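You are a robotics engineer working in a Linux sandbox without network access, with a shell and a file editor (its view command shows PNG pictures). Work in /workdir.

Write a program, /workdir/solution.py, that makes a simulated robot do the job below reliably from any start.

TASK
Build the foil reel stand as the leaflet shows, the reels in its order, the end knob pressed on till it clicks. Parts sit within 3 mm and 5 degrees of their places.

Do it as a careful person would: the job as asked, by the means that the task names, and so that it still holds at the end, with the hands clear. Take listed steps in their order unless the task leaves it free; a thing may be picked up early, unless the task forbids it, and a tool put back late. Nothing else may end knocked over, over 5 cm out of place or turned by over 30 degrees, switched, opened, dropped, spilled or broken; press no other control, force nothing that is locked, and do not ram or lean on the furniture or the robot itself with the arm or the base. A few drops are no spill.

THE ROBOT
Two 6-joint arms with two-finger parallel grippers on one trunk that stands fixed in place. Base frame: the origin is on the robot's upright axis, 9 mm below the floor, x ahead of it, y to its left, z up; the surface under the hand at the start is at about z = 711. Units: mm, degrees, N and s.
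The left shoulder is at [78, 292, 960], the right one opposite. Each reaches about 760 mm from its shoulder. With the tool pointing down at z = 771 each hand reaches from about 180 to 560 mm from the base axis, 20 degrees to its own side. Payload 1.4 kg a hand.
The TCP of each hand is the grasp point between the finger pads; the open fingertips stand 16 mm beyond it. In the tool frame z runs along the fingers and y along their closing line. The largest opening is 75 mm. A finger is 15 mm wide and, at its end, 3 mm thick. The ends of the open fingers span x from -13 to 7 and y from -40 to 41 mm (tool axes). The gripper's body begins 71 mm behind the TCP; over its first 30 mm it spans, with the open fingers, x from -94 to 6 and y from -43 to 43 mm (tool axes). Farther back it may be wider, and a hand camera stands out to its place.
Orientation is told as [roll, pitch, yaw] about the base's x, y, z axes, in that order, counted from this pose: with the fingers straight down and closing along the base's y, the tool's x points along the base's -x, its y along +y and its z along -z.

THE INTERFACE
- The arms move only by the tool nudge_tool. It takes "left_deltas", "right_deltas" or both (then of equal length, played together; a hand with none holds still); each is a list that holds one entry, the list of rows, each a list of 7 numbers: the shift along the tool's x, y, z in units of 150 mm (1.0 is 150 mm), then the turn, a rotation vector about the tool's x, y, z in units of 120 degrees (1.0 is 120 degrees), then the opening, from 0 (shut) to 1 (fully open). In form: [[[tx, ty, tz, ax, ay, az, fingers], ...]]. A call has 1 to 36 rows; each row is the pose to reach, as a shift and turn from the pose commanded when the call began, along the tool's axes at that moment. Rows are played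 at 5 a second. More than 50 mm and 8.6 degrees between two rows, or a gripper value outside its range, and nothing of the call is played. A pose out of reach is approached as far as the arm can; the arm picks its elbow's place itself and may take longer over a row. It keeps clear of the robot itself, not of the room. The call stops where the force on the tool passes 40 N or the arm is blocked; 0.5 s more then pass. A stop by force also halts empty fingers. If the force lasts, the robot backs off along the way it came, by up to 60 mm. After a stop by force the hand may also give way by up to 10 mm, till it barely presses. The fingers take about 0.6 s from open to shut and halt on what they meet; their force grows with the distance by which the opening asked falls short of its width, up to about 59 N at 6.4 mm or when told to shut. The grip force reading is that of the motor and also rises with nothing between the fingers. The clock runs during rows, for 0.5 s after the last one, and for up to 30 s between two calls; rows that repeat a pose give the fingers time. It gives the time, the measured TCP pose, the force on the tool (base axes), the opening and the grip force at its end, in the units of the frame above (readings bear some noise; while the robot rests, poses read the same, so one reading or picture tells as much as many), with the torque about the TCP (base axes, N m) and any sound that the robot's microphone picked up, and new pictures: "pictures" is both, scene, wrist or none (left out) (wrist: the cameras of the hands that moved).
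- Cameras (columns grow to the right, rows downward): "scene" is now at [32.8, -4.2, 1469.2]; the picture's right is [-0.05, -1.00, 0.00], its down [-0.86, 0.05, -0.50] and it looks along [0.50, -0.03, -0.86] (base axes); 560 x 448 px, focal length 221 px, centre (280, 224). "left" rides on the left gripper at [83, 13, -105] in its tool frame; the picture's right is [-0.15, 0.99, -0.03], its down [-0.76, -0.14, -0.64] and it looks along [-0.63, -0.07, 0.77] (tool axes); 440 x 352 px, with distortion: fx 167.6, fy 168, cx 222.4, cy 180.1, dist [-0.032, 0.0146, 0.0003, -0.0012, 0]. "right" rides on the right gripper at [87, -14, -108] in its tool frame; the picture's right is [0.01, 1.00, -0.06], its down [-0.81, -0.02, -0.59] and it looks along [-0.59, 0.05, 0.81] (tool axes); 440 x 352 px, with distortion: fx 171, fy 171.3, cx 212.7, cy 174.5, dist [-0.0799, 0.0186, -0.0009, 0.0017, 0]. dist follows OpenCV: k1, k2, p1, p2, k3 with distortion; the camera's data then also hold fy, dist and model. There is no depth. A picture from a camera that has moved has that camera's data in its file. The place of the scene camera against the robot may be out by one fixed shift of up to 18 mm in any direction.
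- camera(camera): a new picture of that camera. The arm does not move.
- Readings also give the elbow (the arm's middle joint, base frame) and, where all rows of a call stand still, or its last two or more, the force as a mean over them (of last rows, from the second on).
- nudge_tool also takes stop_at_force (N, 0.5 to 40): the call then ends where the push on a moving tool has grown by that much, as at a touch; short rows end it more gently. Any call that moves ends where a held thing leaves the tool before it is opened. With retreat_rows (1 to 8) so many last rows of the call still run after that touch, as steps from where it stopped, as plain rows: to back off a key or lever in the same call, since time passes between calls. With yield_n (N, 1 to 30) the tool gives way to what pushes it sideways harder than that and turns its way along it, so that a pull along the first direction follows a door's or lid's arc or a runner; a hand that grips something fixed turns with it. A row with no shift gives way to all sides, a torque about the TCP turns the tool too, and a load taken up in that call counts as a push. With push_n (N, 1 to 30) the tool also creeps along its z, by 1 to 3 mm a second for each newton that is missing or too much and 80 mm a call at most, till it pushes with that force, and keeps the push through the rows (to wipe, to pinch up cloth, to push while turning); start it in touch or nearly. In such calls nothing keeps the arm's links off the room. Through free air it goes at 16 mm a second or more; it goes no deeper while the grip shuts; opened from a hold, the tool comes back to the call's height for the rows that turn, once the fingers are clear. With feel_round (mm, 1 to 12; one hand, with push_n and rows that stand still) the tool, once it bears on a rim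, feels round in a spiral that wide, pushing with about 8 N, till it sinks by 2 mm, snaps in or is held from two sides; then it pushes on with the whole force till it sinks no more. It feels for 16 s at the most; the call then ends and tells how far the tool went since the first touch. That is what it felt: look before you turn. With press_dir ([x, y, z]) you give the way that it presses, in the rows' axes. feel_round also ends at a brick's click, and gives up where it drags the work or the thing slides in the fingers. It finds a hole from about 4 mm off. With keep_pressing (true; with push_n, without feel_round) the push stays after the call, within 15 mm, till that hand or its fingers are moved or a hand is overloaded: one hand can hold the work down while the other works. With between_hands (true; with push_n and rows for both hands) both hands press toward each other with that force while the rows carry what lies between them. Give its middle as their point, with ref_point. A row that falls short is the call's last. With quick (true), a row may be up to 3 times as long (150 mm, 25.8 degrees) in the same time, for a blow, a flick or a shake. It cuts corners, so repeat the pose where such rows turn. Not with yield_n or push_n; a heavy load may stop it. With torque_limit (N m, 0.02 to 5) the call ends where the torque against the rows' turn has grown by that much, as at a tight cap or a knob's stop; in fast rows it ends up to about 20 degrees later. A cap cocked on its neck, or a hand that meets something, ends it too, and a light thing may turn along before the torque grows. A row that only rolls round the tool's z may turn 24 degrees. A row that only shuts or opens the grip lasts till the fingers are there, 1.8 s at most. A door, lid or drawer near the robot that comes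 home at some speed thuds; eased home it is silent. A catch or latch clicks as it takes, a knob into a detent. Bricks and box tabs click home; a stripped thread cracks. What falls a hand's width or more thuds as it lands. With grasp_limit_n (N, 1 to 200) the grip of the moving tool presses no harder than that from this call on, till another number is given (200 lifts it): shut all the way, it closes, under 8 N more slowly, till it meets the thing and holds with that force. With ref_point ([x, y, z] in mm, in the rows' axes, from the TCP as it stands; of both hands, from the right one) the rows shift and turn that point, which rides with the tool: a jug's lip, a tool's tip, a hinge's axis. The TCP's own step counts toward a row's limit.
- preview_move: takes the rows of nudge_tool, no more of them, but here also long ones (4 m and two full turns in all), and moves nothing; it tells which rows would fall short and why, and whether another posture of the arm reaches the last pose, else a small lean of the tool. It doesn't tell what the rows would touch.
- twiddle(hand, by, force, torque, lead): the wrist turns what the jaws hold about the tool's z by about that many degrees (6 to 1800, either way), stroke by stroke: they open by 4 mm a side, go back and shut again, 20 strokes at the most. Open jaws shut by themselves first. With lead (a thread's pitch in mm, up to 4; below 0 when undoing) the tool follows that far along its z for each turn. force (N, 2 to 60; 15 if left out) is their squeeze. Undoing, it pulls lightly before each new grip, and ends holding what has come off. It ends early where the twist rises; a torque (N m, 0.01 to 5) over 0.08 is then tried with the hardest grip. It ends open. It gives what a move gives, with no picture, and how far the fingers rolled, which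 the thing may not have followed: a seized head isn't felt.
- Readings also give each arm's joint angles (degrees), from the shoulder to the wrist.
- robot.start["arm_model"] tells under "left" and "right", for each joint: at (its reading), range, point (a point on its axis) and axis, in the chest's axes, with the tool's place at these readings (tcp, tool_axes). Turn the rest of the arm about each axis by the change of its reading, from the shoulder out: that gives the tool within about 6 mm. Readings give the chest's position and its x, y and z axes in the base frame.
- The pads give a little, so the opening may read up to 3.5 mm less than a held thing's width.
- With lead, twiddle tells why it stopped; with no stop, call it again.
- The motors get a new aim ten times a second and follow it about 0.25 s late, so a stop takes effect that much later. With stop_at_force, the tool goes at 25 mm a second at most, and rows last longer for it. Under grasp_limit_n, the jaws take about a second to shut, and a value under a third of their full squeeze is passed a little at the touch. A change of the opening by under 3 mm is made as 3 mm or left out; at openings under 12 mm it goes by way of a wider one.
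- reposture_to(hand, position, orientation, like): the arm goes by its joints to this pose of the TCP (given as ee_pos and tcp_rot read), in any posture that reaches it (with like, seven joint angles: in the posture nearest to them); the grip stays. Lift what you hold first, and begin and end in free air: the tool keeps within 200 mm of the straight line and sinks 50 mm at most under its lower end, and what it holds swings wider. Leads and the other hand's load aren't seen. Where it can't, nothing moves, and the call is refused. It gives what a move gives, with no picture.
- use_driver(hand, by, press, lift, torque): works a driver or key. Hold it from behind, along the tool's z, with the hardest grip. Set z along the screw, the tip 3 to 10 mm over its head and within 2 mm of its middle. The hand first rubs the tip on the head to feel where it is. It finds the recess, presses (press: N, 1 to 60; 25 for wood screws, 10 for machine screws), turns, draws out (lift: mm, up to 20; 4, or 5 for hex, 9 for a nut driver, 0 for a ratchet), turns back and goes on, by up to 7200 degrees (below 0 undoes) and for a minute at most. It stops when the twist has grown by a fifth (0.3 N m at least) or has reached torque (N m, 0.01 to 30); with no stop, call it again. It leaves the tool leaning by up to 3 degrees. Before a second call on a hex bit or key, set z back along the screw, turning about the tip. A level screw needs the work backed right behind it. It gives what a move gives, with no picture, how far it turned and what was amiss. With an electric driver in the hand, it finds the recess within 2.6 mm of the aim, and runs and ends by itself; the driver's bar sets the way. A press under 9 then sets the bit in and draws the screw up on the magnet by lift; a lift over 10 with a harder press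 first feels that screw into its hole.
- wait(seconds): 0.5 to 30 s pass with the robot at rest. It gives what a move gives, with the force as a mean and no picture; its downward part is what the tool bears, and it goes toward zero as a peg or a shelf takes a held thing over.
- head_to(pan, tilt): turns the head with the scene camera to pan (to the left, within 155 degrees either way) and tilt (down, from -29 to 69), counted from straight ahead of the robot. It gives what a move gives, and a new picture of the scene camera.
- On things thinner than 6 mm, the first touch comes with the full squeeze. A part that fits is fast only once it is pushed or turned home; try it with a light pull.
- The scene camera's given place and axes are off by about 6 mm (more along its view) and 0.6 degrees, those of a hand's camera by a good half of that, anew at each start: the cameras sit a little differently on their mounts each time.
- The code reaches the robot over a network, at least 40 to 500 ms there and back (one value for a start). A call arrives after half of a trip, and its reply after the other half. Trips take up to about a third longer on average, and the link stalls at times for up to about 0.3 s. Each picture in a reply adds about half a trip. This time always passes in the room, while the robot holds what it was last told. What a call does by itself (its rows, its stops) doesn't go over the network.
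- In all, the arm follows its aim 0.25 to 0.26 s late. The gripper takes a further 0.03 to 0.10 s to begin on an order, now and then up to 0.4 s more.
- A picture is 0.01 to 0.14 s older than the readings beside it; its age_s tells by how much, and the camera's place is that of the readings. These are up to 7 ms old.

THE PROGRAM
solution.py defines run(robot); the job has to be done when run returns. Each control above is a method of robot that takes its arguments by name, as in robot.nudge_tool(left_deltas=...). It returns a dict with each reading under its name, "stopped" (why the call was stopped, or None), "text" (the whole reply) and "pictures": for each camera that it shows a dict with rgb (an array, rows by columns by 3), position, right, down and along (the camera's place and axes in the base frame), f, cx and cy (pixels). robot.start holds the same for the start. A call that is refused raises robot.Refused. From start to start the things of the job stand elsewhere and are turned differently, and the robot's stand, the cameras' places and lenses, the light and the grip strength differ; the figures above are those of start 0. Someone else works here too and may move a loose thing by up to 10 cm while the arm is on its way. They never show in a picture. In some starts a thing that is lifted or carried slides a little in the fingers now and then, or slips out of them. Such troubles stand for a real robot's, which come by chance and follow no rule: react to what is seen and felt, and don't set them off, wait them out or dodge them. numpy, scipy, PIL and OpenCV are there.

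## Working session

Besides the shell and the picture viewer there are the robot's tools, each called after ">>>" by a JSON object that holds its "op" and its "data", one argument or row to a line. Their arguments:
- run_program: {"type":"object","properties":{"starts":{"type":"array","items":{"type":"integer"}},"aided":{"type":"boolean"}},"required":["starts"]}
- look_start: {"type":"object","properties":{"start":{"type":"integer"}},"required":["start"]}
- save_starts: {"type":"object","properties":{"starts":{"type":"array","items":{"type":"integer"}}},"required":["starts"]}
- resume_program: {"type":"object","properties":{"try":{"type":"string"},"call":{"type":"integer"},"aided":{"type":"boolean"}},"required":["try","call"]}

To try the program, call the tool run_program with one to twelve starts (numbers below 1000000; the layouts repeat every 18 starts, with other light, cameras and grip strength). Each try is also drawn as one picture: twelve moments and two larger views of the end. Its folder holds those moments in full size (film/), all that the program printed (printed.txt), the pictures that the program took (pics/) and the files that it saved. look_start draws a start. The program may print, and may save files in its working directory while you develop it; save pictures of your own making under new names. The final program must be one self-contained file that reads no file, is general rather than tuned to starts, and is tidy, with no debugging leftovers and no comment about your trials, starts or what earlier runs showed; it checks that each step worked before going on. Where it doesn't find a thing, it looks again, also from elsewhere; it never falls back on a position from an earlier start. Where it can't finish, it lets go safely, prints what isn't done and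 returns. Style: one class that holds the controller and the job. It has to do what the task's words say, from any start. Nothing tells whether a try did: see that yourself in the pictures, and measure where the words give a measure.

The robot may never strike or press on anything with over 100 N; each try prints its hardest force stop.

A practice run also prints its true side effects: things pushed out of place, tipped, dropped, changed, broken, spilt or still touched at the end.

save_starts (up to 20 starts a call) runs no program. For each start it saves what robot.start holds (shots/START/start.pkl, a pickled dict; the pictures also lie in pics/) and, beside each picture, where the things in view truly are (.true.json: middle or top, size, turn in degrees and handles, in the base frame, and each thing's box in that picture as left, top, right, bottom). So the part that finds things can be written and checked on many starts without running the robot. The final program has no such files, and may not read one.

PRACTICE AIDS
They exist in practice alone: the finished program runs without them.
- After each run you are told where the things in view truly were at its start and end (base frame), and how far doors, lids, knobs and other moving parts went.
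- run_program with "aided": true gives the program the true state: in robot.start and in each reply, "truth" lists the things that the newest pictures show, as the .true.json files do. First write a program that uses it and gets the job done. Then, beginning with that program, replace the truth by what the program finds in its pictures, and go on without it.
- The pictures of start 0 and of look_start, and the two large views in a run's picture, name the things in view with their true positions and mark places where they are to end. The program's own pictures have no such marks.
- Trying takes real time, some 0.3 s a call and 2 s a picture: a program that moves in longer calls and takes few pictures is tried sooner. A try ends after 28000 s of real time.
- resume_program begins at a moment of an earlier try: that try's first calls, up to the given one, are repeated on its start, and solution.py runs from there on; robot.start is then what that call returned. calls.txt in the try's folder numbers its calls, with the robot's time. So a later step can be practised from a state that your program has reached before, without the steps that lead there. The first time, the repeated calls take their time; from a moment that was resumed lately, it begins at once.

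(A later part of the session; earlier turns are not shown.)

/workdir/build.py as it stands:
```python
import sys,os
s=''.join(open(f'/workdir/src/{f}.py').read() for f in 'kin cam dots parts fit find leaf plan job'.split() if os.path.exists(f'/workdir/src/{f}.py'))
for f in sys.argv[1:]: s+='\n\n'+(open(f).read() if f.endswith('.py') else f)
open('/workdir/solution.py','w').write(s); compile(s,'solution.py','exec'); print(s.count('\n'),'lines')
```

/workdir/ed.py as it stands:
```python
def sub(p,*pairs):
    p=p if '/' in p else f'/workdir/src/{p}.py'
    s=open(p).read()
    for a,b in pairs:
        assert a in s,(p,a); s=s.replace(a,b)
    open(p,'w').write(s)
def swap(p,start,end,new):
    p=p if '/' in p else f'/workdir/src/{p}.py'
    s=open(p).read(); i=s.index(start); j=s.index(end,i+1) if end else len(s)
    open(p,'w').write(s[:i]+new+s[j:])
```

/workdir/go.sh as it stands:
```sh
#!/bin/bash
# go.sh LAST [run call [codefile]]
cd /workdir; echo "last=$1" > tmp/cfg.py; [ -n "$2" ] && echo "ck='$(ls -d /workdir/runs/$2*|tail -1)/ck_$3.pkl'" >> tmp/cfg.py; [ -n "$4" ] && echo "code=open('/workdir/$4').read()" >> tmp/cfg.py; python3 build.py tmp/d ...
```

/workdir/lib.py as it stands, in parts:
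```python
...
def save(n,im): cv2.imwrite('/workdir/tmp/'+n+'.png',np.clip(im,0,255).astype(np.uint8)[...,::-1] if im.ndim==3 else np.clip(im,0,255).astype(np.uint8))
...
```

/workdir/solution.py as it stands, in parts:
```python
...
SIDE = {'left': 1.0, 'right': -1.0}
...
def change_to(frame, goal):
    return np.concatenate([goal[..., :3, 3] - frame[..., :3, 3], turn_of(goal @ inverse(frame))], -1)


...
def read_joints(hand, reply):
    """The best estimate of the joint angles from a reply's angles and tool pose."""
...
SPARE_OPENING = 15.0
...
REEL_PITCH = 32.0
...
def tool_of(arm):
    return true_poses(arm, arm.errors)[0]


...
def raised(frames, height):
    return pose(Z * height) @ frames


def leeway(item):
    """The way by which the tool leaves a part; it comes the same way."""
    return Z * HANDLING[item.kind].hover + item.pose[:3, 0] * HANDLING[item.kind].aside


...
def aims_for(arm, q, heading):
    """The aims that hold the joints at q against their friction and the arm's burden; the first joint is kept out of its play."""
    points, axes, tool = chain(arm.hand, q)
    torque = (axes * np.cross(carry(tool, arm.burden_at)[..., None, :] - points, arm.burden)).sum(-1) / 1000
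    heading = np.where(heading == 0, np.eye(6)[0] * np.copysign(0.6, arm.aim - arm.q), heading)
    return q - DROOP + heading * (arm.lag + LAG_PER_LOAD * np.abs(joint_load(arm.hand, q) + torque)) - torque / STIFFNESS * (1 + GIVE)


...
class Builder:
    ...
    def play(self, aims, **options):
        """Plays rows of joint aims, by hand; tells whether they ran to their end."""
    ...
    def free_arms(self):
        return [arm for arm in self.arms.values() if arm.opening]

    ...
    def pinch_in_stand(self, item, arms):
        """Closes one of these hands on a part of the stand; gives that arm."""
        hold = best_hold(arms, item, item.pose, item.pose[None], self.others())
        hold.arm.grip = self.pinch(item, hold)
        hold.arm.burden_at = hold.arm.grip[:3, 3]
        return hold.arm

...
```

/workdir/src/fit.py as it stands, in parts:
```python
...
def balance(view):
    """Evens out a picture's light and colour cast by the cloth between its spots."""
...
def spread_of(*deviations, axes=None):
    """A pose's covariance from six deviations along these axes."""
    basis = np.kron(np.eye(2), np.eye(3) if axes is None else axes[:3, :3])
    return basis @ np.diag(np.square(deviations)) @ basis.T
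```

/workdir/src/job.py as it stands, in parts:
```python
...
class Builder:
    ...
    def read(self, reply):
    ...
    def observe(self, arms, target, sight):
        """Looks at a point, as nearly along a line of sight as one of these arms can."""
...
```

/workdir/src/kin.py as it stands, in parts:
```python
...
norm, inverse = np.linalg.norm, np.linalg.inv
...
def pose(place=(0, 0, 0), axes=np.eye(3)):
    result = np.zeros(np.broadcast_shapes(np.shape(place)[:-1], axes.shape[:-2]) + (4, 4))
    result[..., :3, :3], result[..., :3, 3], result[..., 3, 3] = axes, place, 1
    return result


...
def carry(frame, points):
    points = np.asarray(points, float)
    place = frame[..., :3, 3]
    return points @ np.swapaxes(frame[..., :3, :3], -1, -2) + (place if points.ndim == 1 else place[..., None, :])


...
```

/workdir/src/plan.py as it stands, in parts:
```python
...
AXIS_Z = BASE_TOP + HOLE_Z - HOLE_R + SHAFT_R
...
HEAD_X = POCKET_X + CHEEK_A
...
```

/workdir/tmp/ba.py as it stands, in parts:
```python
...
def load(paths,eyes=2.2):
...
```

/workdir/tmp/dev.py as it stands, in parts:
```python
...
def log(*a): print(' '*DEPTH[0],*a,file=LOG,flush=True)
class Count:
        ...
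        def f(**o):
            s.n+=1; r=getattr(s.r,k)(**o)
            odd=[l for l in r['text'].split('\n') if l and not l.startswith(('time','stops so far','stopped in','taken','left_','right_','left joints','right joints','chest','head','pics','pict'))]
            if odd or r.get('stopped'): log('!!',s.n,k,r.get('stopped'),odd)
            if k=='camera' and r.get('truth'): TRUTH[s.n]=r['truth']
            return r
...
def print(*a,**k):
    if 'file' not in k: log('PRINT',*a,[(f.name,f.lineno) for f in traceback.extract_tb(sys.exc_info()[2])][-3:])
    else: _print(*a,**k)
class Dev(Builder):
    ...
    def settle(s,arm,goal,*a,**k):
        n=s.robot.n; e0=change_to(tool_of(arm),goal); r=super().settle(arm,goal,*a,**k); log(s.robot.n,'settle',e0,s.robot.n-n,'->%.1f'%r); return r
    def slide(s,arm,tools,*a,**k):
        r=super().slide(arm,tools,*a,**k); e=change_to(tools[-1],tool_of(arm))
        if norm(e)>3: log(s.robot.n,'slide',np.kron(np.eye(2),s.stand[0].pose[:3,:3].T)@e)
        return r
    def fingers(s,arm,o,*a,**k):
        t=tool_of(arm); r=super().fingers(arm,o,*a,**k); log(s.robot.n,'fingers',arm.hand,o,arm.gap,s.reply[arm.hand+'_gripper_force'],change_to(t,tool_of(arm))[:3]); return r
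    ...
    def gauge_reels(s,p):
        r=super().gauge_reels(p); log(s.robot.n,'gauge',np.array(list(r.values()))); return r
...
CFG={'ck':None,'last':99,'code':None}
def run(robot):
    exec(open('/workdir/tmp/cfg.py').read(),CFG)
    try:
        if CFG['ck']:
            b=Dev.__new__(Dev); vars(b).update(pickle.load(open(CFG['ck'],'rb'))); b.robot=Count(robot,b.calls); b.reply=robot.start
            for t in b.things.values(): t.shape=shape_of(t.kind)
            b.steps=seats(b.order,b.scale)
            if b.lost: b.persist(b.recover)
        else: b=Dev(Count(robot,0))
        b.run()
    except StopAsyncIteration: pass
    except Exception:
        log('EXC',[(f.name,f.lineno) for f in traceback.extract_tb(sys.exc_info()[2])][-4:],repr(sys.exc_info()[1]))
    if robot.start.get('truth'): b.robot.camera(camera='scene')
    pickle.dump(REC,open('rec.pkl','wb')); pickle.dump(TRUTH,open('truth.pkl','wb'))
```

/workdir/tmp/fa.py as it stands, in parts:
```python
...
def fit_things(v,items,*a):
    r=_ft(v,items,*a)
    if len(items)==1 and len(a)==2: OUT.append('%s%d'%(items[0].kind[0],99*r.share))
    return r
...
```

View /workdir/runs/037_start64/film.png

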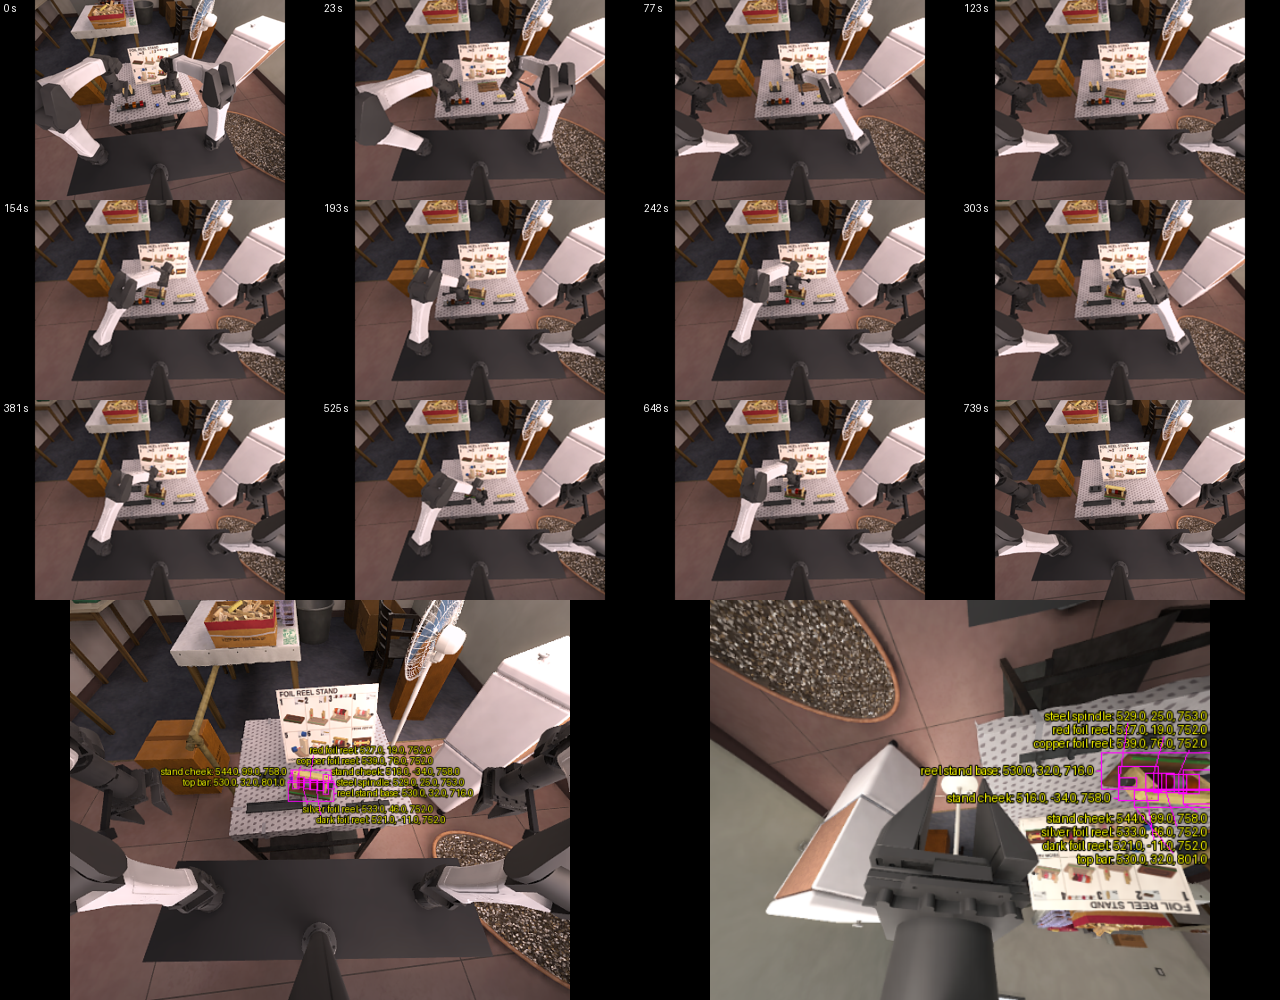

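```bash
cd /workdir && grep -n "HEAD_X" src/*.py | head -3; ls runs/037_start64/film | head -30; tail -3 runs/037_start64/calls.txt | cut -c1-200; cat > tmp/q.py <<'E'
from lib import *
TR=pickle.load(open('runs/037_start64/truth.pkl','rb')); L=TR[max(TR)]
for t in L: print(t)
E
./py tmp/q.py; ls tmp/*.py | tr '\n' ' '
```

```text
src/plan.py:15:HEAD_X = POCKET_X + CHEEK_A
src/plan.py:165:    steps += [('spindle', HEAD_X, AXIS_Z, 100 * X, (SHAFT + 20) * X), ('knob', -HEAD_X - KNOB_HALF - 1, AXIS_Z, -30 * X, 35 * (Z - X)),
00_0s.png
01_23s.png
02_77s.png
03_123s.png
04_154s.png
05_193s.png
06_242s.png
07_303s.png
08_381s.png
09_525s.png
10_648s.png
11_739s.png
401 734.5 s camera
402 739.3 s nudge_tool
403 739.4 s camera
{'name': 'reel stand base', 'centre': [530.0, 32.0, 716.0], 'size': [195.0, 102.0, 28.0], 'yaw': -101.0, 'tilt': 0, 'foot_top_z': [702.0, 730.0]}
{'name': 'stand cheek', 'centre': [544.0, 99.0, 758.0], 'size': [15.0, 52.0, 104.0], 'yaw': -101.0, 'tilt': 0, 'foot_top_z': [706.0, 810.0]}
{'name': 'stand cheek', 'centre': [516.0, -34.0, 758.0], 'size': [15.0, 52.0, 104.0], 'yaw': -103.0, 'tilt': 0, 'foot_top_z': [706.0, 810.0]}
{'name': 'copper foil reel', 'centre': [539.0, 76.0, 752.0], 'size': [52.0, 52.0, 28.0], 'yaw': -12.0, 'tilt': 90, 'foot_top_z': [721.0, 782.0]}
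{'name': 'silver foil reel', 'centre': [533.0, 46.0, 752.0], 'size': [52.0, 52.0, 28.0], 'yaw': -12.0, 'tilt': 90, 'foot_top_z': [721.0, 782.0]}
{'name': 'red foil reel', 'centre': [527.0, 19.0, 752.0], 'size': [52.0, 52.0, 28.0], 'yaw': 168.0, 'tilt': 90, 'foot_top_z': [721.0, 782.0]}
{'name': 'dark foil reel', 'centre': [521.0, -11.0, 752.0], 'size': [52.0, 52.0, 28.0], 'yaw': -12.0, 'tilt': 90, 'foot_top_z': [721.0, 782.0]}
{'name': 'steel spindle', 'centre': [529.0, 25.0, 753.0], 'size': [24.0, 24.0, 189.0], 'yaw': -128.0, 'tilt': 90, 'foot_top_z': [741.0, 765.0]}
{'name': 'top bar', 'centre': [530.0, 32.0, 801.0], 'size': [171.0, 24.0, 17.0], 'yaw': -102.0, 'tilt': 0, 'foot_top_z': [793.0, 810.0]}
{'name': 'blue end knob', 'centre': [547.0, 116.0, 753.0], 'size': [24.0, 24.0, 20.0], 'yaw': 168.0, 'tilt': 90, 'foot_top_z': [739.0, 768.0]}
tmp/ba.py tmp/cfg.py tmp/d1.py tmp/det.py tmp/dev.py tmp/dev0.py tmp/dims.py tmp/dry.py tmp/e.py tmp/e1.py tmp/e2.py tmp/e3.py tmp/e4.py tmp/em.py tmp/exp.py tmp/fa.py tmp/g2.py tmp/gr.py tmp/gt.py tmp/gv.py tmp/k.py tmp/lay.py tmp/lay2.py tmp/lf.py tmp/m1.py tmp/o1.py tmp/pf.py tmp/q.py tmp/s23.py tmp/sit.py tmp/sv.py tmp/t.py tmp/t2.py tmp/x1.py tmp/x2.py 
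```

```bash
cd /workdir && cat > tmp/q.py <<'E'
from lib import *
D=[]
for d in sorted(glob.glob('runs/03[5-7]*')):
    TR=pickle.load(open(d+'/truth.pkl','rb'))
    if not TR: continue
    L={t['name']:t for t in TR[max(TR)]}
    if not all(k in L for k in('steel spindle','blue end knob','reel stand base')): continue
    s=(L['reel stand base']['size'][0]+L['steel spindle']['size'][2]+L['top bar']['size'][0])/(210+204+184)
    c=lambda n:np.array(L[n]['centre'])
    r=norm(c('steel spindle')-c('blue end knob'))/s
    if r<110: D.append((s,r,norm((c('steel spindle')-c('reel stand base'))[:2])/s,norm((c('blue end knob')-c('reel stand base'))[:2])/s))
D=np.array(D); print(D.round(2).T); print(D.mean(0),D.std(0))
E
./py tmp/q.py; grep -l -i "magenta\|255, *0, *255" tmp/*.py; grep -n "def viewpoints" -A22 src/plan.py
```

```text
[[  0.94   0.99   0.97   0.99   0.98   0.98   0.98   0.96   0.97   0.99   0.96   0.99   0.96   0.99   0.94   0.98   0.99   0.95   0.99   0.93   0.99   0.99   0.98
    0.98]
 [100.28 100.15  99.86  99.86 100.01 100.35 100.52 100.32 100.33  99.97 100.06  99.64  99.81  99.99  99.91 100.37 100.3   99.38  99.86  99.95 100.13 100.96 100.01
  100.67]
 [  6.41   8.14   4.13   4.16   5.1    5.12   6.18   5.6    5.56   5.41   5.33   5.12   7.31   5.46   5.45   5.51   6.06   5.34   6.13   7.62   6.36   6.36   7.22
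    6.22]
 [ 93.94  92.01  95.81  95.81  94.96  95.23  94.44  94.73  94.77  94.68  94.73  94.52  92.55  94.65  94.46  95.23  94.33  94.05  93.79  92.34  93.77  94.68  92.8
   94.45]]
[  0.97 100.11   5.89  94.28] [0.02 0.33 0.96 0.98]
151:def viewpoints(arm, target, sight):
152-    """Postures, with their costs, in which the hand's camera has a point in plain view."""
153-    rows = np.array(list(product((-35, 0, 35), (-65, -50, -30, -10, 10), range(-150, 151, 25), (170, 210, 260))))
154-    axes = turn(np.outer(rows[:, 2], Z)) @ turn(np.outer(rows[:, 1], Y)) @ turn(np.outer(rows[:, 0], X)) @ DOWN
155-    lines = axes @ unit(np.array([-0.35, 0, 0.94]))
156-    tools = pose(target - rows[:, 3:] * lines - axes @ arm.eye[:3, 3], axes)
157-    costs = strain(arm, tools) + 12 * (1 - lines @ sight) + rows[:, 3] / 80
158-    return zip(costs[costs < 12], readings_for(arm, tools[costs < 12]))
159-
160-
161-def seats(order, scale):
162-    """For each step, the part's name and its poses in the stand's frame: seated, and two on its way in."""
163-    steps = [(f'cheek {k}', s * POCKET_X, BASE_TOP, 20 * Z, 45 * Z) for k, s in ((1, 1), (2, -1))]
164-    steps += [(order[k], x, TROUGH_Z, aside * X + 4 * Z, aside * X + 105 * Z) for k, x, aside in ((0, -48.5, 7), (3, 49.3, -7), (2, 17.5, -6), (1, -15.5, 0))]
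165-    steps += [('spindle', HEAD_X, AXIS_Z, 100 * X, (SHAFT + 20) * X), ('knob', -HEAD_X - KNOB_HALF - 1, AXIS_Z, -30 * X, 35 * (Z - X)),
166-              ('bar', 0, BASE_TOP + CHEEK_TOP + BAR_C, 22 * Z, 40 * Z)]
167-    return [(name, pose(scale * (np.array([x, 0, z]) + [0 * Z, near, far]))) for name, x, z, near, far in steps]
168-
169-
170-def grasp_balls(width):
171-    return np.vstack([hand_balls(width + SPARE_OPENING), hand_balls(width + 3)])
172-
173-
```

```bash
cd /workdir && cat > tmp/x1.py <<'E'
base=b.stand[0]
v=b.observe([b.arms['left']], carry(base.pose,(-50,0,70)), base.pose[:3,:3]@(0,0.7,-1))
pickle.dump((v[0].pose,v[0].focal,base.pose,v[0].n),open('close.pkl','wb'))
raise StopAsyncIteration
E
./go.sh 99 037_start64 306 tmp/x1.py; cat tmp/cfg.py
```

```text
1987 lines
last=99
ck='/workdir/runs/037_start64/ck_306.pkl'
code=open('/workdir/tmp/x1.py').read()
```

>>> {"op": "resume_program", "data": {
  "try": "037_start64",
  "call": 306
}}

```text
start 64: the program ran to its end; ended at 573 s after 3 calls; force stops 0; side effects: none; picture: runs/038_start64/film.png
truly, at the start (base frame, mm): reel stand base middle [610.0, -89.0, 716.0], turned 98.0 degrees; stand cheek middle [584.0, 259.0, 758.0], turned -85.0 degrees; stand cheek middle [589.0, 195.0, 758.0], turned -85.0 degrees; copper foil reel middle [437.0, 163.0, 734.0], turned 165.0 degrees; silver foil reel middle [426.0, 286.0, 734.0], turned 164.0 degrees; red foil reel middle [442.0, 101.0, 734.0], turned 79.0 degrees; dark foil reel middle [431.0, 225.0, 734.0], turned 165.0 degrees; steel spindle middle [441.0, -235.0, 721.0], turned 4.0 degrees; top bar middle [508.0, -253.0, 710.0], turned 98.0 degrees; blue end knob middle [423.0, -33.0, 718.0], turned -85.0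 degrees
truly, at the end (base frame, mm): reel stand base middle [530.0, 32.0, 716.0], turned -101.0 degrees; stand cheek middle [544.0, 99.0, 758.0], turned -101.0 degrees; stand cheek middle [517.0, -34.0, 758.0], turned -102.0 degrees; copper foil reel middle [540.0, 78.0, 752.0], turned -11.0 degrees; silver foil reel middle [534.0, 51.0, 752.0], turned -11.0 degrees; red foil reel middle [529.0, 24.0, 752.0], turned 169.0 degrees; dark foil reel middle [523.0, -4.0, 752.0], turned -12.0 degrees; steel spindle middle [529.0, 26.0, 753.0], turned -25.0 degrees; top bar middle [508.0, -253.0, 710.0], turned 98.0 degrees; blue end knob middle [548.0, 117.0, 753.0], turned 168.0 degrees; leaflet middle [813.0, -55.0, 845.0], turned -84.0 degrees
```

```bash
cd /workdir && python3 -c "
from PIL import Image
im=Image.open('runs/038_start64/film.png'); print(im.size); im.crop((710,600,1210,1000)).resize((1250,1000),Image.LANCZOS).save('tmp/a.png')"; ls runs/038_start64 runs/038_start64/*/
```

```text
(1280, 1000)
runs/038_start64:
calls.txt
close.pkl
film
film.png
log.txt
pics
printed.txt
rec.pkl
solution.py
truth.pkl

runs/038_start64/film/:
00_0s.png
01_23s.png
02_77s.png
03_97s.png
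04_129s.png
05_164s.png
06_204s.png
07_256s.png
08_322s.png
09_381s.png
10_472s.png
11_573s.png

runs/038_start64/pics/:
348_left.json
348_left.png
351_left.json
351_left.png
```

View /workdir/tmp/a.png

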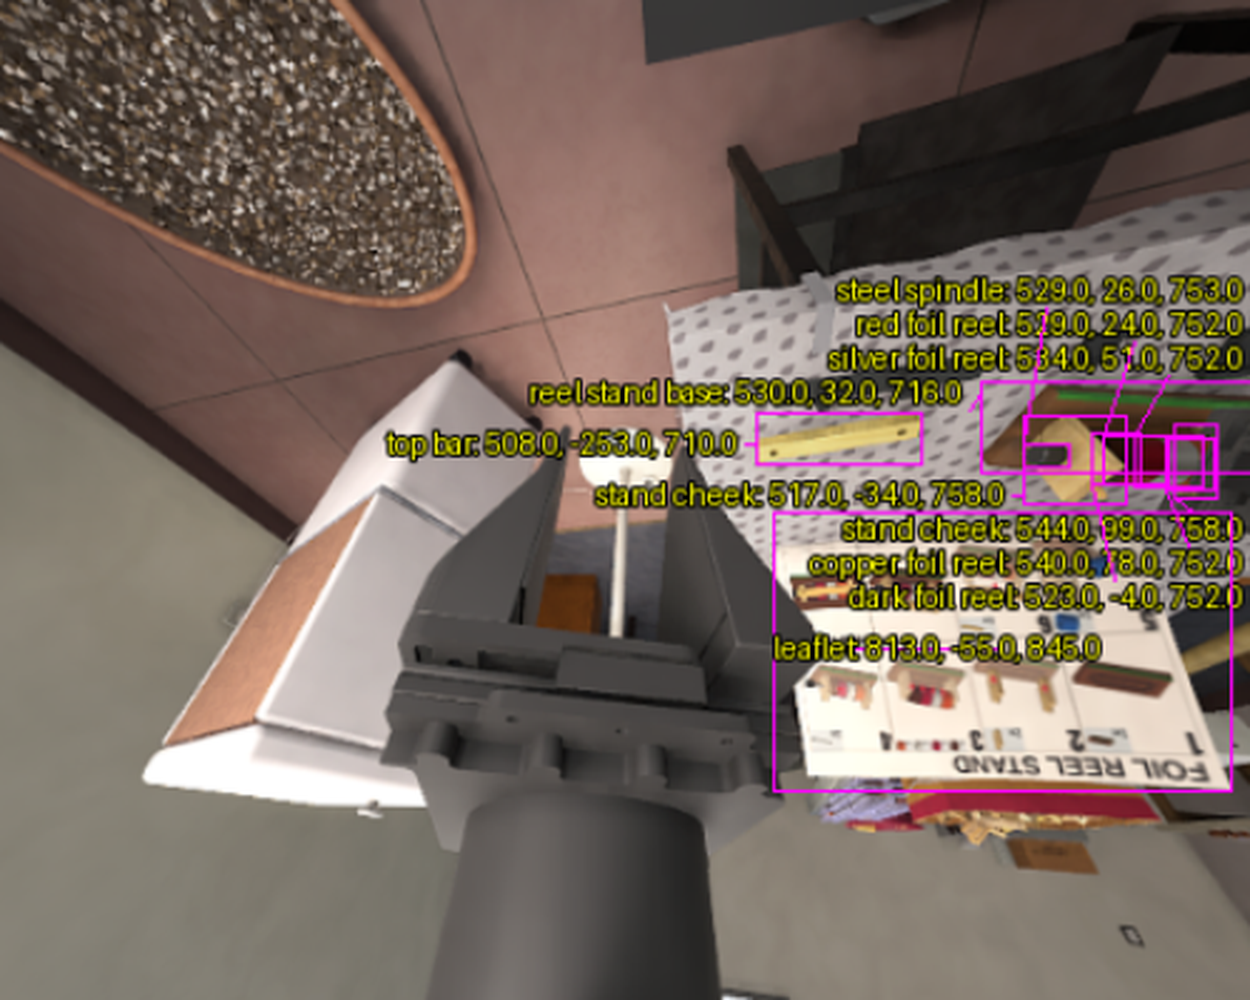

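```bash
cd /workdir && cat > tmp/q.py <<'E'
from lib import *
import re
for d in sorted(glob.glob('runs/037*')):
    TR=pickle.load(open(d+'/truth.pkl','rb')); log=open(d+'/log.txt').read()
    m=re.findall(r'(\d+) offset knob \[ *(\S+)',log); ck=re.findall(r'CK (\d+) knob',log)
    if not m: continue
    out=[]
    for n in sorted(TR):
        if n<int(ck[0])-3: continue
        L={t['name']:t for t in TR[n]}
        if 'steel spindle' in L and 'reel stand base' in L:
            s=L['reel stand base']['size'][0]/210; c=lambda n:np.array(L[n]['centre'])
            out.append(('*' if n==int(m[-1][0]) else '')+'%.1f'%(norm((c('steel spindle')-c('reel stand base'))[:2])/s))
    print(d[-2:],'seen %.1f'%(float(m[-1][1])/s+6.5),*out)
E
./py tmp/q.py; ./lg 64 | head -0; d=runs/037_start64; sed -n '/CK 270/,$p' $d/log.txt | sed 's/  */ /g; s/-0\. /0 /g; s/\. / /g; s/\[ /[/' | cut -c1-110
```

```text
54 seen 5.3 4.2 4.2 4.2 4.5 *5.5 5.5 5.5 5.5 5.5 5.5 5.2 5.2 5.5 5.5 5.5 5.5 5.5 5.5
55 seen 5.5 4.3 4.3 4.3 4.3 *4.4 4.4 4.4 4.4 4.4 4.4 5.4 5.4 5.4 5.4 5.4 5.4 5.4 5.4 5.4
56 seen 5.4 5.2 5.2 5.2 5.5 *4.2 4.2 4.2 4.2 4.2 5.2 5.5 5.5 5.5 5.5 5.5
58 seen 5.8 5.0 5.0 5.0 5.0 *4.0 4.0 4.0 6.1 6.1 6.1 6.1 6.1 6.1 6.1 6.1 6.1 6.1 6.1 6.1 6.1
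59 seen 5.7 4.3 4.3 4.3 4.3 *4.3 4.3 4.3 4.3 5.4 5.4 5.4 5.4 5.4 5.4 5.4
63 seen 7.1 8.1 8.1 8.1 8.1 *5.1 5.1 5.1 6.1 6.1 6.1 6.1 6.1 6.1 6.1 6.1 6.1 6.1 6.1
64 seen 7.5 6.5 6.5 6.5 6.6 *6.6 6.6 6.6 7.6 7.6 7.6 7.6 7.6 7.6 7.6 7.6 7.6 7.6
65 seen 5.5 4.5 4.5 4.5 4.1 *5.1 5.1 5.1 5.1 5.4 5.4 6.4 6.4 6.4 6.4 6.4 6.4 6.4
66 seen 5.7 5.0 5.0 5.0 5.1 *5.1 5.1 5.1 5.1 5.4 5.4 5.4 5.4 6.4 6.4 6.4 6.4 6.4 6.4 6.4 6.4 6.4 6.4 6.4
67 seen 5.4 5.1 5.1 5.1 4.1 *4.1 4.1 4.1 6.2 6.1 7.2 7.2 7.2 7.2 7.2 7.2
68 seen 5.2 5.2 5.2 5.2 5.1 *5.1 5.1 5.1 4.2 6.2 6.2 6.2 6.2 5.2 5.2 5.2 5.2 6.2 6.2 6.2 6.2 6.2 6.2 6.2 6.2
 == CK 270 knob t 506.7
 273 fit knob 1.00/58 [-0.1 -1.1 -0.2 0 0 -0.1]
 277 settle [-1 0.1 -0.6 -0.2 0.2 -0.3] 3 ->1.1
 278 fingers left 0 22.9 59.8 [1.4 -0.2 0.4]
 282 fit base 0.98/192 [0.4 -0.4 0.2 -0.1 0 0 ]
 287 settle [-0.5 0.5 -2.3 0 -0.3 0.2] 4 ->1.1
 288 fingers right 0 23.4 60.1 [0.2 0.1 0 ]
 290 fit knob 1.00/45 [-1.2 -0.2 -1 0 2 0 ]
 290 fit base 0.76/245 0.80/247 [-0.7 0 0.1 0 0 -0.3]
 292 settle [1.1 0.7 0.6 -0.1 -0.2 0 ] 1 ->0.8
 !! 300 nudge_tool None ['heard: snap']
 302 fingers right 38.1 38.2 0.1 [0 -0.1 -0.1]
 304 fingers left 37.9 38.0 0.2 [0.1 1.1 -0.1]
 306 fit base 0.76/291 0.76/289 [0.1 0 0.2 -0.1 0 0.1]
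 306 fit knob 1.00/53 [0.9 0.7 0.1 0 0 0 ]
 306 offset knob [0.9 0.7 0.1 0 0 0 ]
 == CK 306 bar t 565.1
 309 fit base 0.98/267 [0.4 -0.5 -0.2 0 0 0.1]
 309 gauge [-2.5 -4.7 -4.9 -6.6]
 312 fit base 0.99/298 [0.7 0.4 0.2 -0.1 0 0 ]
 314 settle [1.6 0 -0.4 0.3 -0.3 -0.1] 1 ->0.9
 315 fingers right 0 51.2 15.3 [0.2 -0.1 0 ]
 317 settle [-1.3 -1.5 0.6 0.2 0.2 -0.3] 1 ->5.1
 318 settle [-1.1 -1.9 0.5 0.2 0.3 -0.2] 1 ->4.5
 319 settle [-1.2 -1.6 0.4 0.3 0.3 0 ] 1 ->3.8
 320 settle [-1.3 -1.3 0.4 0.3 0.3 0.2] 1 ->3.7
 321 settle [-1.4 -1.3 0.5 0.3 0.3 0.2] 1 ->3.4
 322 settle [-1.6 -1.1 0.3 0.3 0.3 0.3] 1 ->3.2
 323 settle [-1.8 -0.9 0.9 0.3 0.3 0.3] 1 ->3.0
 324 settle [-1.8 -0.8 0.8 0.4 0.3 0.3] 1 ->1.7
 325 fingers right 66.2 66.3 0.0 [-1.6 -1.2 -0.7]
 329 fit base 0.95/316 [-0.5 0 0.1 -0.1 0 -0.1]
 332 settle [-0.1 1.4 0.1 0 0 0.5] 2 ->1.2
 333 fingers left 0 51.5 14.4 [-0.1 0 -0.1]
 335 settle [-0.6 -0.9 0.7 0.3 0 -0.1] 1 ->2.9
 336 settle [-0.9 -1 0.1 0.3 0 -0.1] 1 ->2.4
 337 settle [-0.8 -0.9 0.1 0.4 -0.1 -0.1] 1 ->1.7
 338 settle [-0.4 -0.7 0.3 0.4 -0.1 -0.1] 1 ->2.3
 339 settle [-0.4 0.8 0.1 0.7 -0.1 0.4] 1 ->4.1
 340 settle [-0.8 -1.5 0.3 0 0.1 0.1] 1 ->9.5
 341 settle [-0.9 3.7 -0.5 1.6 -0.2 0.1] 1 ->4.5
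 342 settle [-1.2 -1.6 0.2 -0.1 0.2 0.3] 1 ->9.1
 343 settle [0.3 3.4 -0.4 1.5 -0.4 0.7] 1 ->6.5
 344 fingers left 66.5 66.3 0.0 [1 2 -0.2]
 347 fit base 0.85/366 0.85/366 [-0.4 0 0.2 -0.1 0 0 ]
 349 settle [-0.2 0.1 1.3 0.2 0.1 0.1] 1 ->0.8
 350 fingers left 0 51.5 14.4 [0.1 0 0.1]
 352 settle [-0.1 -1.4 -1.1 0.2 0 -0.4] 1 ->2.6
 353 settle [-0.5 -0.9 -1.2 0.2 0.1 0.1] 1 ->1.0
 354 fingers left 66.5 66.3 0.1 [0 0.1 0 ]
 357 fit base 0.87/308 0.88/308 [0.3 -0.1 -0.1 0 0 0.1]
 359 settle [-0.7 -1.1 -0.1 -0.1 -0.1 0 ] 1 ->1.2
 360 fingers left 0 51.7 10.8 [0.1 -0.1 0.2]
 361 settle [-0.4 -2.5 0 0 0 0 ] 1 ->4.9
 362 settle [-0.1 -2 0.1 0.4 -0.1 -0.2] 1 ->1.2
 363 fingers left 66.7 66.8 0.0 [-0.1 -0.1 -0.1]
 366 fit base 0.94/266 [0.2 -0.5 -0.3 0 0 0 ]
 366 gauge [0.3 0 -0.5 2.3]
 369 fit base 0.95/267 [0.6 0.6 0 -0.1 0 0 ]
 371 settle [2 -0.8 -0.7 0.1 -0.3 0.1] 1 ->0.9
 372 fingers right 0 50.7 13.3 [0.4 -0.4 -0.1]
 373 settle [0.4 2.3 0 0 0 0 ] 1 ->0.9
 374 fingers right 65.7 65.8 0.1 [-0.4 0.4 0.1]
 378 fit base 0.95/259 [-0.5 -0.5 -0.1 0 0 -0.1]
 378 gauge [0 -0.2 -0.7 0 ]
 381 fit bar 1.00/102 [-0.3 0.8 0.2 0 0 0.2]
 384 settle [1.8 0.9 -0.5 0.3 -0.2 0.2] 2 ->0.5
 385 fingers right 0 23.1 60.3 [0 0 0.]
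 389 fit bar 1.00/65 [-0.4 0.2 0.2 0.2 -0.2 0.1]
 389 fit base 0.97/139 [0.6 0.2 -0.1 0 0 -0.3]
 396 settle [0.9 -2.1 -1.3 -0.2 -0.1 -0.3] 6 ->0.9
 398 offset bar [-1.3 -0.8 0.4 0 0 0.2]
 399 fingers right 38.1 38.2 0.0 [-1.3 -1.3 -2.9]
 401 fit base 0.98/135 [-0.2 0.1 0 0 0 0.1]
 401 fit bar 0.98/86 [-0.2 -0.7 0.6 0.1 -0.2 -0.1]
 401 offset bar [-0.2 -0.7 0.6 0.1 -0.2 -0.1]
 401 recover
 == CK 401 recover t 734.5
```

```bash
cd /workdir && d=runs/037_start62; sed -n '/CK 98/,$p' $d/log.txt | sed 's/  */ /g; s/-0\. /0 /g; s/\. / /g; s/\[ /[/' | cut -c1-110 | head -70
```

```text
 == CK 98 dark t 231.2
 101 fit dark 0.89/140 0.88/137 [0.1 0.7 -0.3 0 0 0.5]
 103 settle [1.1 -0.8 0.5 0 0.1 -0.1] 1 ->1.0
 104 fingers right 0 53.6 12.6 [-0.1 0.4 0.5]
 107 fit dark 0.77/159 0.77/159 0.77/159 0.23/146 0.21/119 [-0.8 -0.2 -0.9 0 -0.8 0 ]
 107 fit base 0.92/238 [1.2 -0.2 0.1 0 0 0.2]
 109 settle [-1.2 0.9 0.4 0.1 0 -0.3] 1 ->0.9
 111 slide [-0.9 2.7 -1 0.6 0.1 0.5]
 114 settle [-2.6 -0.9 0 -0.1 0.6 -0.5] 3 ->0.9
 115 slide [-0.7 2.5 1.7 0.6 0 -0.1]
 116 fingers right 68.6 68.8 0.0 [-0.1 0.6 0 ]
 118 fit base 0.97/304 [-0.2 0.3 -0.3 0.1 0.1 -0.1]
 118 fit dark 0.62/5 0.64/4 0.10/10 0.22/17 None
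 121 look left 87 [2.2 -1.7 1.3 -0.7 -0.5 -0.1]
 121 fit base 0.89/330 0.91/329 [-0.6 -1.5 0 0 0.1 0.1]
 121 fit dark 0.67/41 0.78/48 0.33/57 0.25/67 [2.4 0.5 -0.1 0 0.5 2.4]
 121 offset dark [2.4 0.5 -0.1 0 0.5 2.4]
 == CK 121 red t 285.7
 124 fit red 1.00/100 [-0.1 0 -0.4 0 0 0.1]
 129 settle [-0.4 -1.8 -0.6 -0.3 0 0.2] 4 ->1.0
 130 fingers right 0 54.0 14.9 [0.3 0.4 0.1]
 133 fit red 0.95/141 [-2.4 0 0 0 0 -0.3]
 133 fit base 0.99/181 [1.3 0.9 0.2 0 0 0 ]
 135 settle [0 -1.2 1.4 0.2 0 -0.2] 1 ->1.2
 137 settle [-0.5 -0.2 1 -0.1 -0.1 -0.2] 0 ->0.7
 139 fingers right 69.0 68.8 0.0 [-0.1 0.4 0.1]
 141 fit base 0.86/271 0.94/268 [-0.3 1.1 0 0.1 0.1 -0.1]
 141 fit red 0.70/45 0.95/43 [-3.7 1.1 -7.2 0 -2.8 -0.1]
 141 offset red [-3.7 1.1 -7.2 0 -2.8 -0.1]
 143 look right 63 [3 0.9 1 0.6 -0.8 -0.2]
 143 fit base 0.84/262 0.88/247 [-0.1 -3.6 -0.5 0 0 0.7]
 143 fit red 0.66/111 0.60/112 0.65/111 0.34/137 [1.5 1.9 -0.8 0 -1 -0.2]
 143 offset red [1.5 1.9 -0.8 0 -1 -0.2]
 == CK 143 silver t 335.8
 145 fit base 0.85/202 0.91/209 [0.2 2.3 0.3 0 0 -0.6]
 145 gauge [-0.5 2.2 0.7]
 147 fit base 0.92/278 [1.1 2 0.2 0 0 -0.5]
 149 settle [-0.1 -0.5 -1.6 -0.2 -0.2 -0.5] 1 ->0.7
 150 fingers right 0 54.0 14.0 [-0.7 -0.2 -0.2]
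 151 settle [0 2.2 0 0 0 0 ] 1 ->2.2
 152 settle [0.4 0.9 0 -0.3 -0.1 0.3] 1 ->2.4
 153 settle [0.4 1 -0.2 -0.2 0 0.2] 1 ->1.8
 154 settle [0.4 0.7 0 -0.3 -0.1 0.2] 1 ->1.3
 155 fingers right 69.0 68.8 0.1 [0.6 -0.9 -0.1]
 158 fit base 0.89/204 0.90/204 [-2.5 -2.1 0.2 0 0 0.8]
 158 gauge [0 2.2 0.4]
 160 fit base 0.91/273 [1.3 1.1 0 0 0 -0.5]
 161 slide [-2.7 -1.5 -1.4 -0.5 0.3 -0.3]
 164 settle [1.5 -2.7 1.4 -0.3 -0.5 0.3] 3 ->1.0
 165 fingers right 0 53.6 14.2 [0 0.2 0.1]
 166 settle [0 2.2 0 0 0 0 ] 1 ->3.7
 167 settle [0.2 1.5 0.2 -0.3 -0.1 0.2] 1 ->3.4
 168 settle [0.2 1.4 0.2 -0.3 -0.1 0.2] 1 ->5.1
 169 settle [-0.5 -1.8 -0.8 -1.2 -0.2 0 ] 1 ->8.8
 170 settle [1.3 3.4 -0.7 0.4 -0.4 -0.2] 1 ->13.3
 171 settle [0.2 -5 -0.6 -2.2 -0.5 -0.1] 1 ->12.7
 172 settle [-0.7 5.2 -0.4 -0.7 -0.7 0.2] 1 ->46.0
 173 settle [1.6 -17.7 -1 -3.7 -0.2 -1.8] 1 ->11.8
 174 settle [-0.5 4.8 -0.3 -0.7 -0.1 0.4] 1 ->45.0
 175 fingers right 68.6 68.8 0.1 [-0.3 0.6 0 ]
 178 fit base 0.84/201 0.85/201 [-1.7 -0.4 0.2 0 0 0.6]
 178 gauge [-1.2 7.8 0.4]
 180 fit base 0.98/231 [2.3 0.4 -0.2 0 0 -0.5]
 184 settle [0.6 -2.4 0.3 -0.4 -0.4 0.3] 3 ->0.9
 185 fingers right 0 50.2 9.9 [0.1 0.1 0 ]
 187 settle [0.7 3.1 0.2 -0.1 -0.2 0.6] 1 ->5.8
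 188 settle [0.6 2.3 0.3 -0.4 -0.4 0.4] 1 ->5.3
 189 settle [0.7 2.2 0.3 -0.3 -0.3 0.3] 1 ->5.0
 190 settle [0.8 2 0.4 -0.3 -0.4 0.3] 1 ->4.8
 191 settle [0.8 2 0.3 -0.4 -0.4 0.2] 1 ->14.9
```

```bash
cd /workdir && cat > gg <<'E'
#!/bin/bash
cd /workdir; for d in runs/$1_*; do echo "${d: -2}: $(grep -E ' gauge |CK.*(spindle|bar)' $d/log.txt | sed -E 's/.*CK.*/|/; s/.*gauge //' | tr '\n' ' ' | sed 's/  */ /g; s/-0\. /0 /g; s/\. / /g; s/\[ /[/g; s/ \]/]/g; s/\] \[/; /g' | tr -d '[]')"; done
E
chmod +x gg; ./gg 037; cat > tmp/q.py <<'E'
from lib import *
import re
A=[]
for d in sorted(glob.glob('runs/03[67]*')):
    TR=pickle.load(open(d+'/truth.pkl','rb')); log=open(d+'/log.txt').read()
    if ' bar t' not in log: continue
    out=[]
    for n in map(int,re.findall(r'(\d+) gauge',log.split(' bar t')[1])):
        v,T=pickle.load(open(f'{d}/v{n}.pkl','rb')); v.rgb=v.rgb.astype(np.float32); balance(v); s=T['base'].scale; B=T['base'].pose
        L={t['name']:np.array(t['centre']) for t in TR[n]}; C=[np.array(t['centre']) for t in TR[n] if 'cheek' in t['name']]
        if 'blue end knob' not in L: continue
        tr=((L['steel spindle']+L['blue end knob'])/2-L['reel stand base'])@B[:3,0]/s+50.05
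        r=[]
        for x0 in (0,3):
            T['spindle'].pose=B@pose(s*np.array([HEAD_X+x0,0,AXIS_Z])); T['knob'].pose=T['spindle'].pose@pose(-X*178.1*s)
            it=[T['spindle'],T['knob']]; f=fit_things([v],it,[t for t in T.values() if t.kind not in('spindle','knob')],spread_of(2,0.3,0.3,0,0.1,0.1,axes=B))
            r.append((inverse(B)@it[0].pose)[0,3]/s-78)
        out.append('%.1f:%.1f,%.1f(%d)'%(tr,*r,99*f.share)); A.append((r[0]-tr,r[1]-tr))
    print(d[-2:],*out)
print(np.mean(A,0),np.std(A,0))
E
./py tmp/q.py
```

```text
54: -1.5 1.3 0.9 | -2 -2 2.2 2.5; 5 3.5 2.5 0.7; 1.3 -0.5 -0.5 1.2 | -2.7 -4.5 -5.5 -7; -0.2 0 -1.3 -0.3 
55: 8.6 -0.2 0.6; 1 0 0.9 | 0.7 1.4 2.1 2.1; 0.7 1.2 1.4 0.4 | -2.8 -4 -4.8 -6.7; 1 4 3.1 1.6; 0.7 -0.2 -0.2 0 
56: 2.5 2.2 0.9; 0.5 -1.2 0.9 | -2.7 -4.7 4.9 2.4; -0.7 -0.5 -1.7 -0.8 | -0.5 -2.5 -4 -5.2; -0.5 0.5 -0.5 0 
58: 1 1.8 0.4 | 0.5 1.5 3.5 2; 0.5 1.3 -0.3 -0.3 | -0.2 -1.5 -3 -4.6; -0.7 -1.5 5.8 3.2; -0.7 -2.2 0 0; 0.5 -0.5 -0.3 -0.5 
59: -1.9 0.2 1.4; -1.4 0.2 1.1 | -1.9 -2.4 1.2 2.6; -0.7 -2.2 -3.6 2.6; -0.4 -0.7 -0.3 -1.5 | -2.6 -4.6 -5.3 -6.8; 1.2 0.7 -0.5 0.4 
62: -0.5 2.2 0.7; 0 2.2 0.4; -1.2 7.8 0.4; -1.7 3.4 1.4; -0.2 3.4 1.4; -2.9 -7.5 0.7; -3.1 -7.5 0.9; -2.4 2.9 1.1 
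63: -2 2 2.2; -1 -10.5 0.9; -1.2 3.3 1.9; -1.2 -0.5 -0.1 | -2.7 -4.5 4.5 3; -0.5 0.5 -0.8 -0.5 | -3.5 -5 -6 -7.8; 1.8 1.3 1 0.7; -0.5 1.3 0.2 0.5 
64: -0.9 2.6 1.1; -1.1 2.1 0.9; -0.9 -0.9 0.9 | -1.1 -0.7 -0.9 2.1; -1.1 -0.7 -0.7 0.7 | -2.5 -4.7 -4.9 -6.6; 0.3 0 -0.5 2.3; 0 -0.2 -0.7 0 
65: -0.7 -0.5 -0.8 | -0.2 0.3 0 0.5 | -2.5 -4.3 -5.5 -7.1; 1 1 1.7 0.2; 1 1 0.7 0.5 
66: -1.5 0.5 0.7 | -1.7 0.5 2 1.7 | -0.7 -2.7 -4.3 -5.8; -2.2 -3.2 -4.8 3.5; -2.2 3 1.2 -0.3; 1 0.5 0.7 0.5 
67: -2.2 -0.7 0.9; -2.7 -0.7 1.2; -2.7 -1.5 0.9; -2.9 -1 1.2; -2.7 -1 1.4; -2.7 -0.7 1.7 | -2.9 -3.9 1.2 2.2; -0.9 1.2 0.2 0.5 | -2.9 -4.7 -6.2 -7; 1.5 0.3 1.2 0.9 
68: -1.2 1.7 0.4 | -2.9 -0.7 3.2 1.7; 3.7 1.7 0.2 2.9; -0.5 0 0.7 1.2 | -2.7 -4.7 -6.2 -7.7; 0 -1.5 4.9 3.2; -2.9 -4.7 -1.2 2.7; 0 0.3 0.2 0.9 
38 4.1:4.6,4.6(95) 4.7:4.9,4.9(97) 4.6:4.9,4.9(99)
39 3.6:3.9,4.0(85) 4.9:5.0,5.0(89) 4.9:4.9,5.0(99) 5.4:4.9,4.9(99)
42 3.8:3.9,3.9(91) 4.0:4.1,4.1(95) 4.7:4.9,4.9(84) 4.8:4.9,4.9(82)
43 3.5:4.6,4.7(93) 5.2:5.1,5.2(87)
48 4.0:3.9,4.0(90) 4.0:5.4,5.5(99) 4.0:5.4,5.4(94) 4.1:5.4,5.4(96) 5.2:5.5,5.6(95)
51 5.0:4.5,4.6(83) 5.0:6.5,6.5(68) 5.0:6.3,6.4(80)
52 4.4:4.1,4.1(92) 5.3:5.4,5.6(93) 5.3:5.6,5.6(91)
53 6.5:6.2,6.3(99) 7.0:6.8,6.9(95) 7.0:6.8,6.8(99)
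54 5.0:3.8,3.8(99) 5.2:4.5,4.5(83)
55 4.2:3.4,3.5(83) 5.4:5.0,5.1(95) 5.5:4.9,4.9(90)
56 4.2:5.1,5.2(85) 4.7:3.5,6.5(0)
58 4.0:4.0,4.1(74) 5.9:7.1,7.2(78) 5.9:7.1,7.1(61) 5.9:7.0,7.1(66)
59 3.8:3.5,6.5(42) 5.0:3.5,6.5(36)
63 4.8:3.6,6.5(82) 5.7:3.5,7.0(99) 5.7:7.0,7.0(94)
64 6.0:5.9,5.9(82) 7.2:6.4,6.5(90) 7.1:6.3,6.3(95)
65 4.8:4.1,4.1(94) 6.1:5.6,5.6(66) 6.0:5.6,5.7(80)
66 5.0:4.5,4.5(88) 5.2:6.2,6.2(86) 5.6:5.4,5.4(88) 5.5:5.3,5.3(85)
67 3.7:3.5,6.5(0) 7.0:3.5,6.5(0)
68 4.6:3.8,3.8(89) 6.2:6.4,6.4(94) 4.9:6.4,6.4(85) 5.5:6.8,6.8(94)
[-0.01  0.39] [0.95 0.91]
```

```bash
cd /workdir && python3 - <<'E'
from ed import *
sub('tmp/dev.py',("""        if CFG['ck']:
""","""        if CFG['ck'] and '*' in CFG['ck']:
            import glob
            def far(p):
                A=pickle.load(open(p,'rb'))['arms']; return sum(norm(A[h].q-read_joints(h,robot.start)) for h in SIDE)
            CFG['ck']=min(glob.glob(CFG['ck']),key=far); log(CFG['ck'])
        if CFG['ck']:
"""))
open('go.sh','w').write('''#!/bin/bash
# go.sh LAST [batch [codefile]]  (checkpoint is chosen by the joints)
cd /workdir; echo "last=$1" > tmp/cfg.py; [ -n "$2" ] && echo "ck='/workdir/runs/$2*/ck_*.pkl'" >> tmp/cfg.py; [ -n "$3" ] && echo "code=open('/workdir/$3').read()" >> tmp/cfg.py; python3 build.py tmp/dev.py; python3 -m pyflakes solution.py 2>/dev/null | head
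''')
E
cat > tmp/x2.py <<'E'
rng=np.random.default_rng(b.robot.n)
places = dict(zip(b.order, (np.arange(4) - 1.5) * REEL_PITCH))
def go(reel,distance,variant):
    self=b
    arm, along = self.pinch_in_stand(reel, self.free_arms()), self.stand[0].pose[:3, 0]
    n=b.robot.n; R=self.stand[0].pose[:3,:3]; t0=tool_of(arm); tr=[]
    def at(): return change_to(t0@arm.grip,tool_of(arm)@arm.grip)[:3]@R
    goal = pose(distance * along+1.5*Z) @ t0
    if variant=='A':
        if abs(distance) > 3.5: self.slide(arm, [pose(-np.sign(distance) * along) @ goal], 0.06); tr.append(at()[0])
        self.settle(arm, goal, arm.grip[:3, 3], (0.4, 1, 1, 3, 2, 2), self.stand[0].pose, 8)
    else:
        if variant=='C':
            self.settle(arm, raised(t0,1.5), arm.grip[:3, 3], (1, 1, 0.6, 3, 2, 2), self.stand[0].pose, 3); tr.append(at()[0])
        push,start,sign=0.5,arm.q,np.sign(distance)
        for _ in range(25):
            left=abs(distance)-sign*at()[0]
            if left<0.4 or push>4.5: break
            push+=min(0.5,0.08+0.12*left)
            arm.burden=-push*sign*along
            self.play({arm.hand:[aims_for(arm,start,np.zeros(6))]}); tr.append(at()[0])
        tr.append(push)
    a=at(); arm.burden=0*Z; self.fingers(arm, min(75, arm.gap + SPARE_OPENING)); a2=at(); n=b.robot.n-n
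    self.slide(arm, [pose(leeway(reel)) @ tool_of(arm)])
    return arm.hand[0],a,'%.1f'%a2[0],n,np.array(tr)
e=np.array(list(b.gauge_reels(places).values()))
for i in range(18):
    E=np.r_[-0.5,e,0.5]; opts=[(k,sg,(E[k+2]-E[k+1]+2) if sg>0 else (E[k+1]-E[k]+2)) for k in range(4) for sg in(1,-1)]
    opts=[o for o in opts if o[2]>2.5] or [max(opts,key=lambda o:o[2])]; k,sg,room=opts[rng.integers(len(opts))]; d=sg*rng.uniform(1.5,max(1.6,room-1))
    v='ABC'[i%3]; r=go(b.things[b.order[k]],d,v); e2=np.array(list(b.gauge_reels(places).values()))
    log('EXP',v,k,'%.1f err %.1f'%(d,e2[k]-e[k]-d),*r); e=e2
raise StopAsyncIteration
E
./go.sh 99 037 tmp/x2.py
```

```text
1992 lines
```

>>> {"op": "resume_program", "data": {
  "try": "037_start64",
  "call": 306
}}

```text
start 64: the program ran to its end; ended at 1104 s after 288 calls; force stops 0; side effects: none; picture: runs/039_start64/film.png
truly, at the start (base frame, mm): reel stand base middle [610.0, -89.0, 716.0], turned 98.0 degrees; stand cheek middle [584.0, 259.0, 758.0], turned -85.0 degrees; stand cheek middle [589.0, 195.0, 758.0], turned -85.0 degrees; copper foil reel middle [437.0, 163.0, 734.0], turned 165.0 degrees; silver foil reel middle [426.0, 286.0, 734.0], turned 164.0 degrees; red foil reel middle [442.0, 101.0, 734.0], turned 79.0 degrees; dark foil reel middle [431.0, 225.0, 734.0], turned 165.0 degrees; steel spindle middle [441.0, -235.0, 721.0], turned 4.0 degrees; top bar middle [508.0, -253.0, 710.0], turned 98.0 degrees; blue end knob middle [423.0, -33.0, 718.0], turned -85.0 degrees
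truly, at the end (base frame, mm): reel stand base middle [530.0, 32.0, 716.0], turned -101.0 degrees; stand cheek middle [543.0, 99.0, 758.0], turned -101.0 degrees; stand cheek middle [516.0, -34.0, 758.0], turned -103.0 degrees; copper foil reel middle [537.0, 74.0, 752.0], turned -11.0 degrees; silver foil reel middle [532.0, 44.0, 752.0], turned -11.0 degrees; red foil reel middle [526.0, 17.0, 752.0], turned 169.0 degrees; dark foil reel middle [521.0, -12.0, 752.0], turned -11.0 degrees; steel spindle middle [528.0, 27.0, 753.0], turned -12.0 degrees; top bar middle [508.0, -253.0, 710.0], turned 98.0 degrees; blue end knob middle [546.0, 118.0, 753.0], turned 169.0 degrees; leaflet middle [813.0, -55.0, 845.0], turned -84.0 degrees
```

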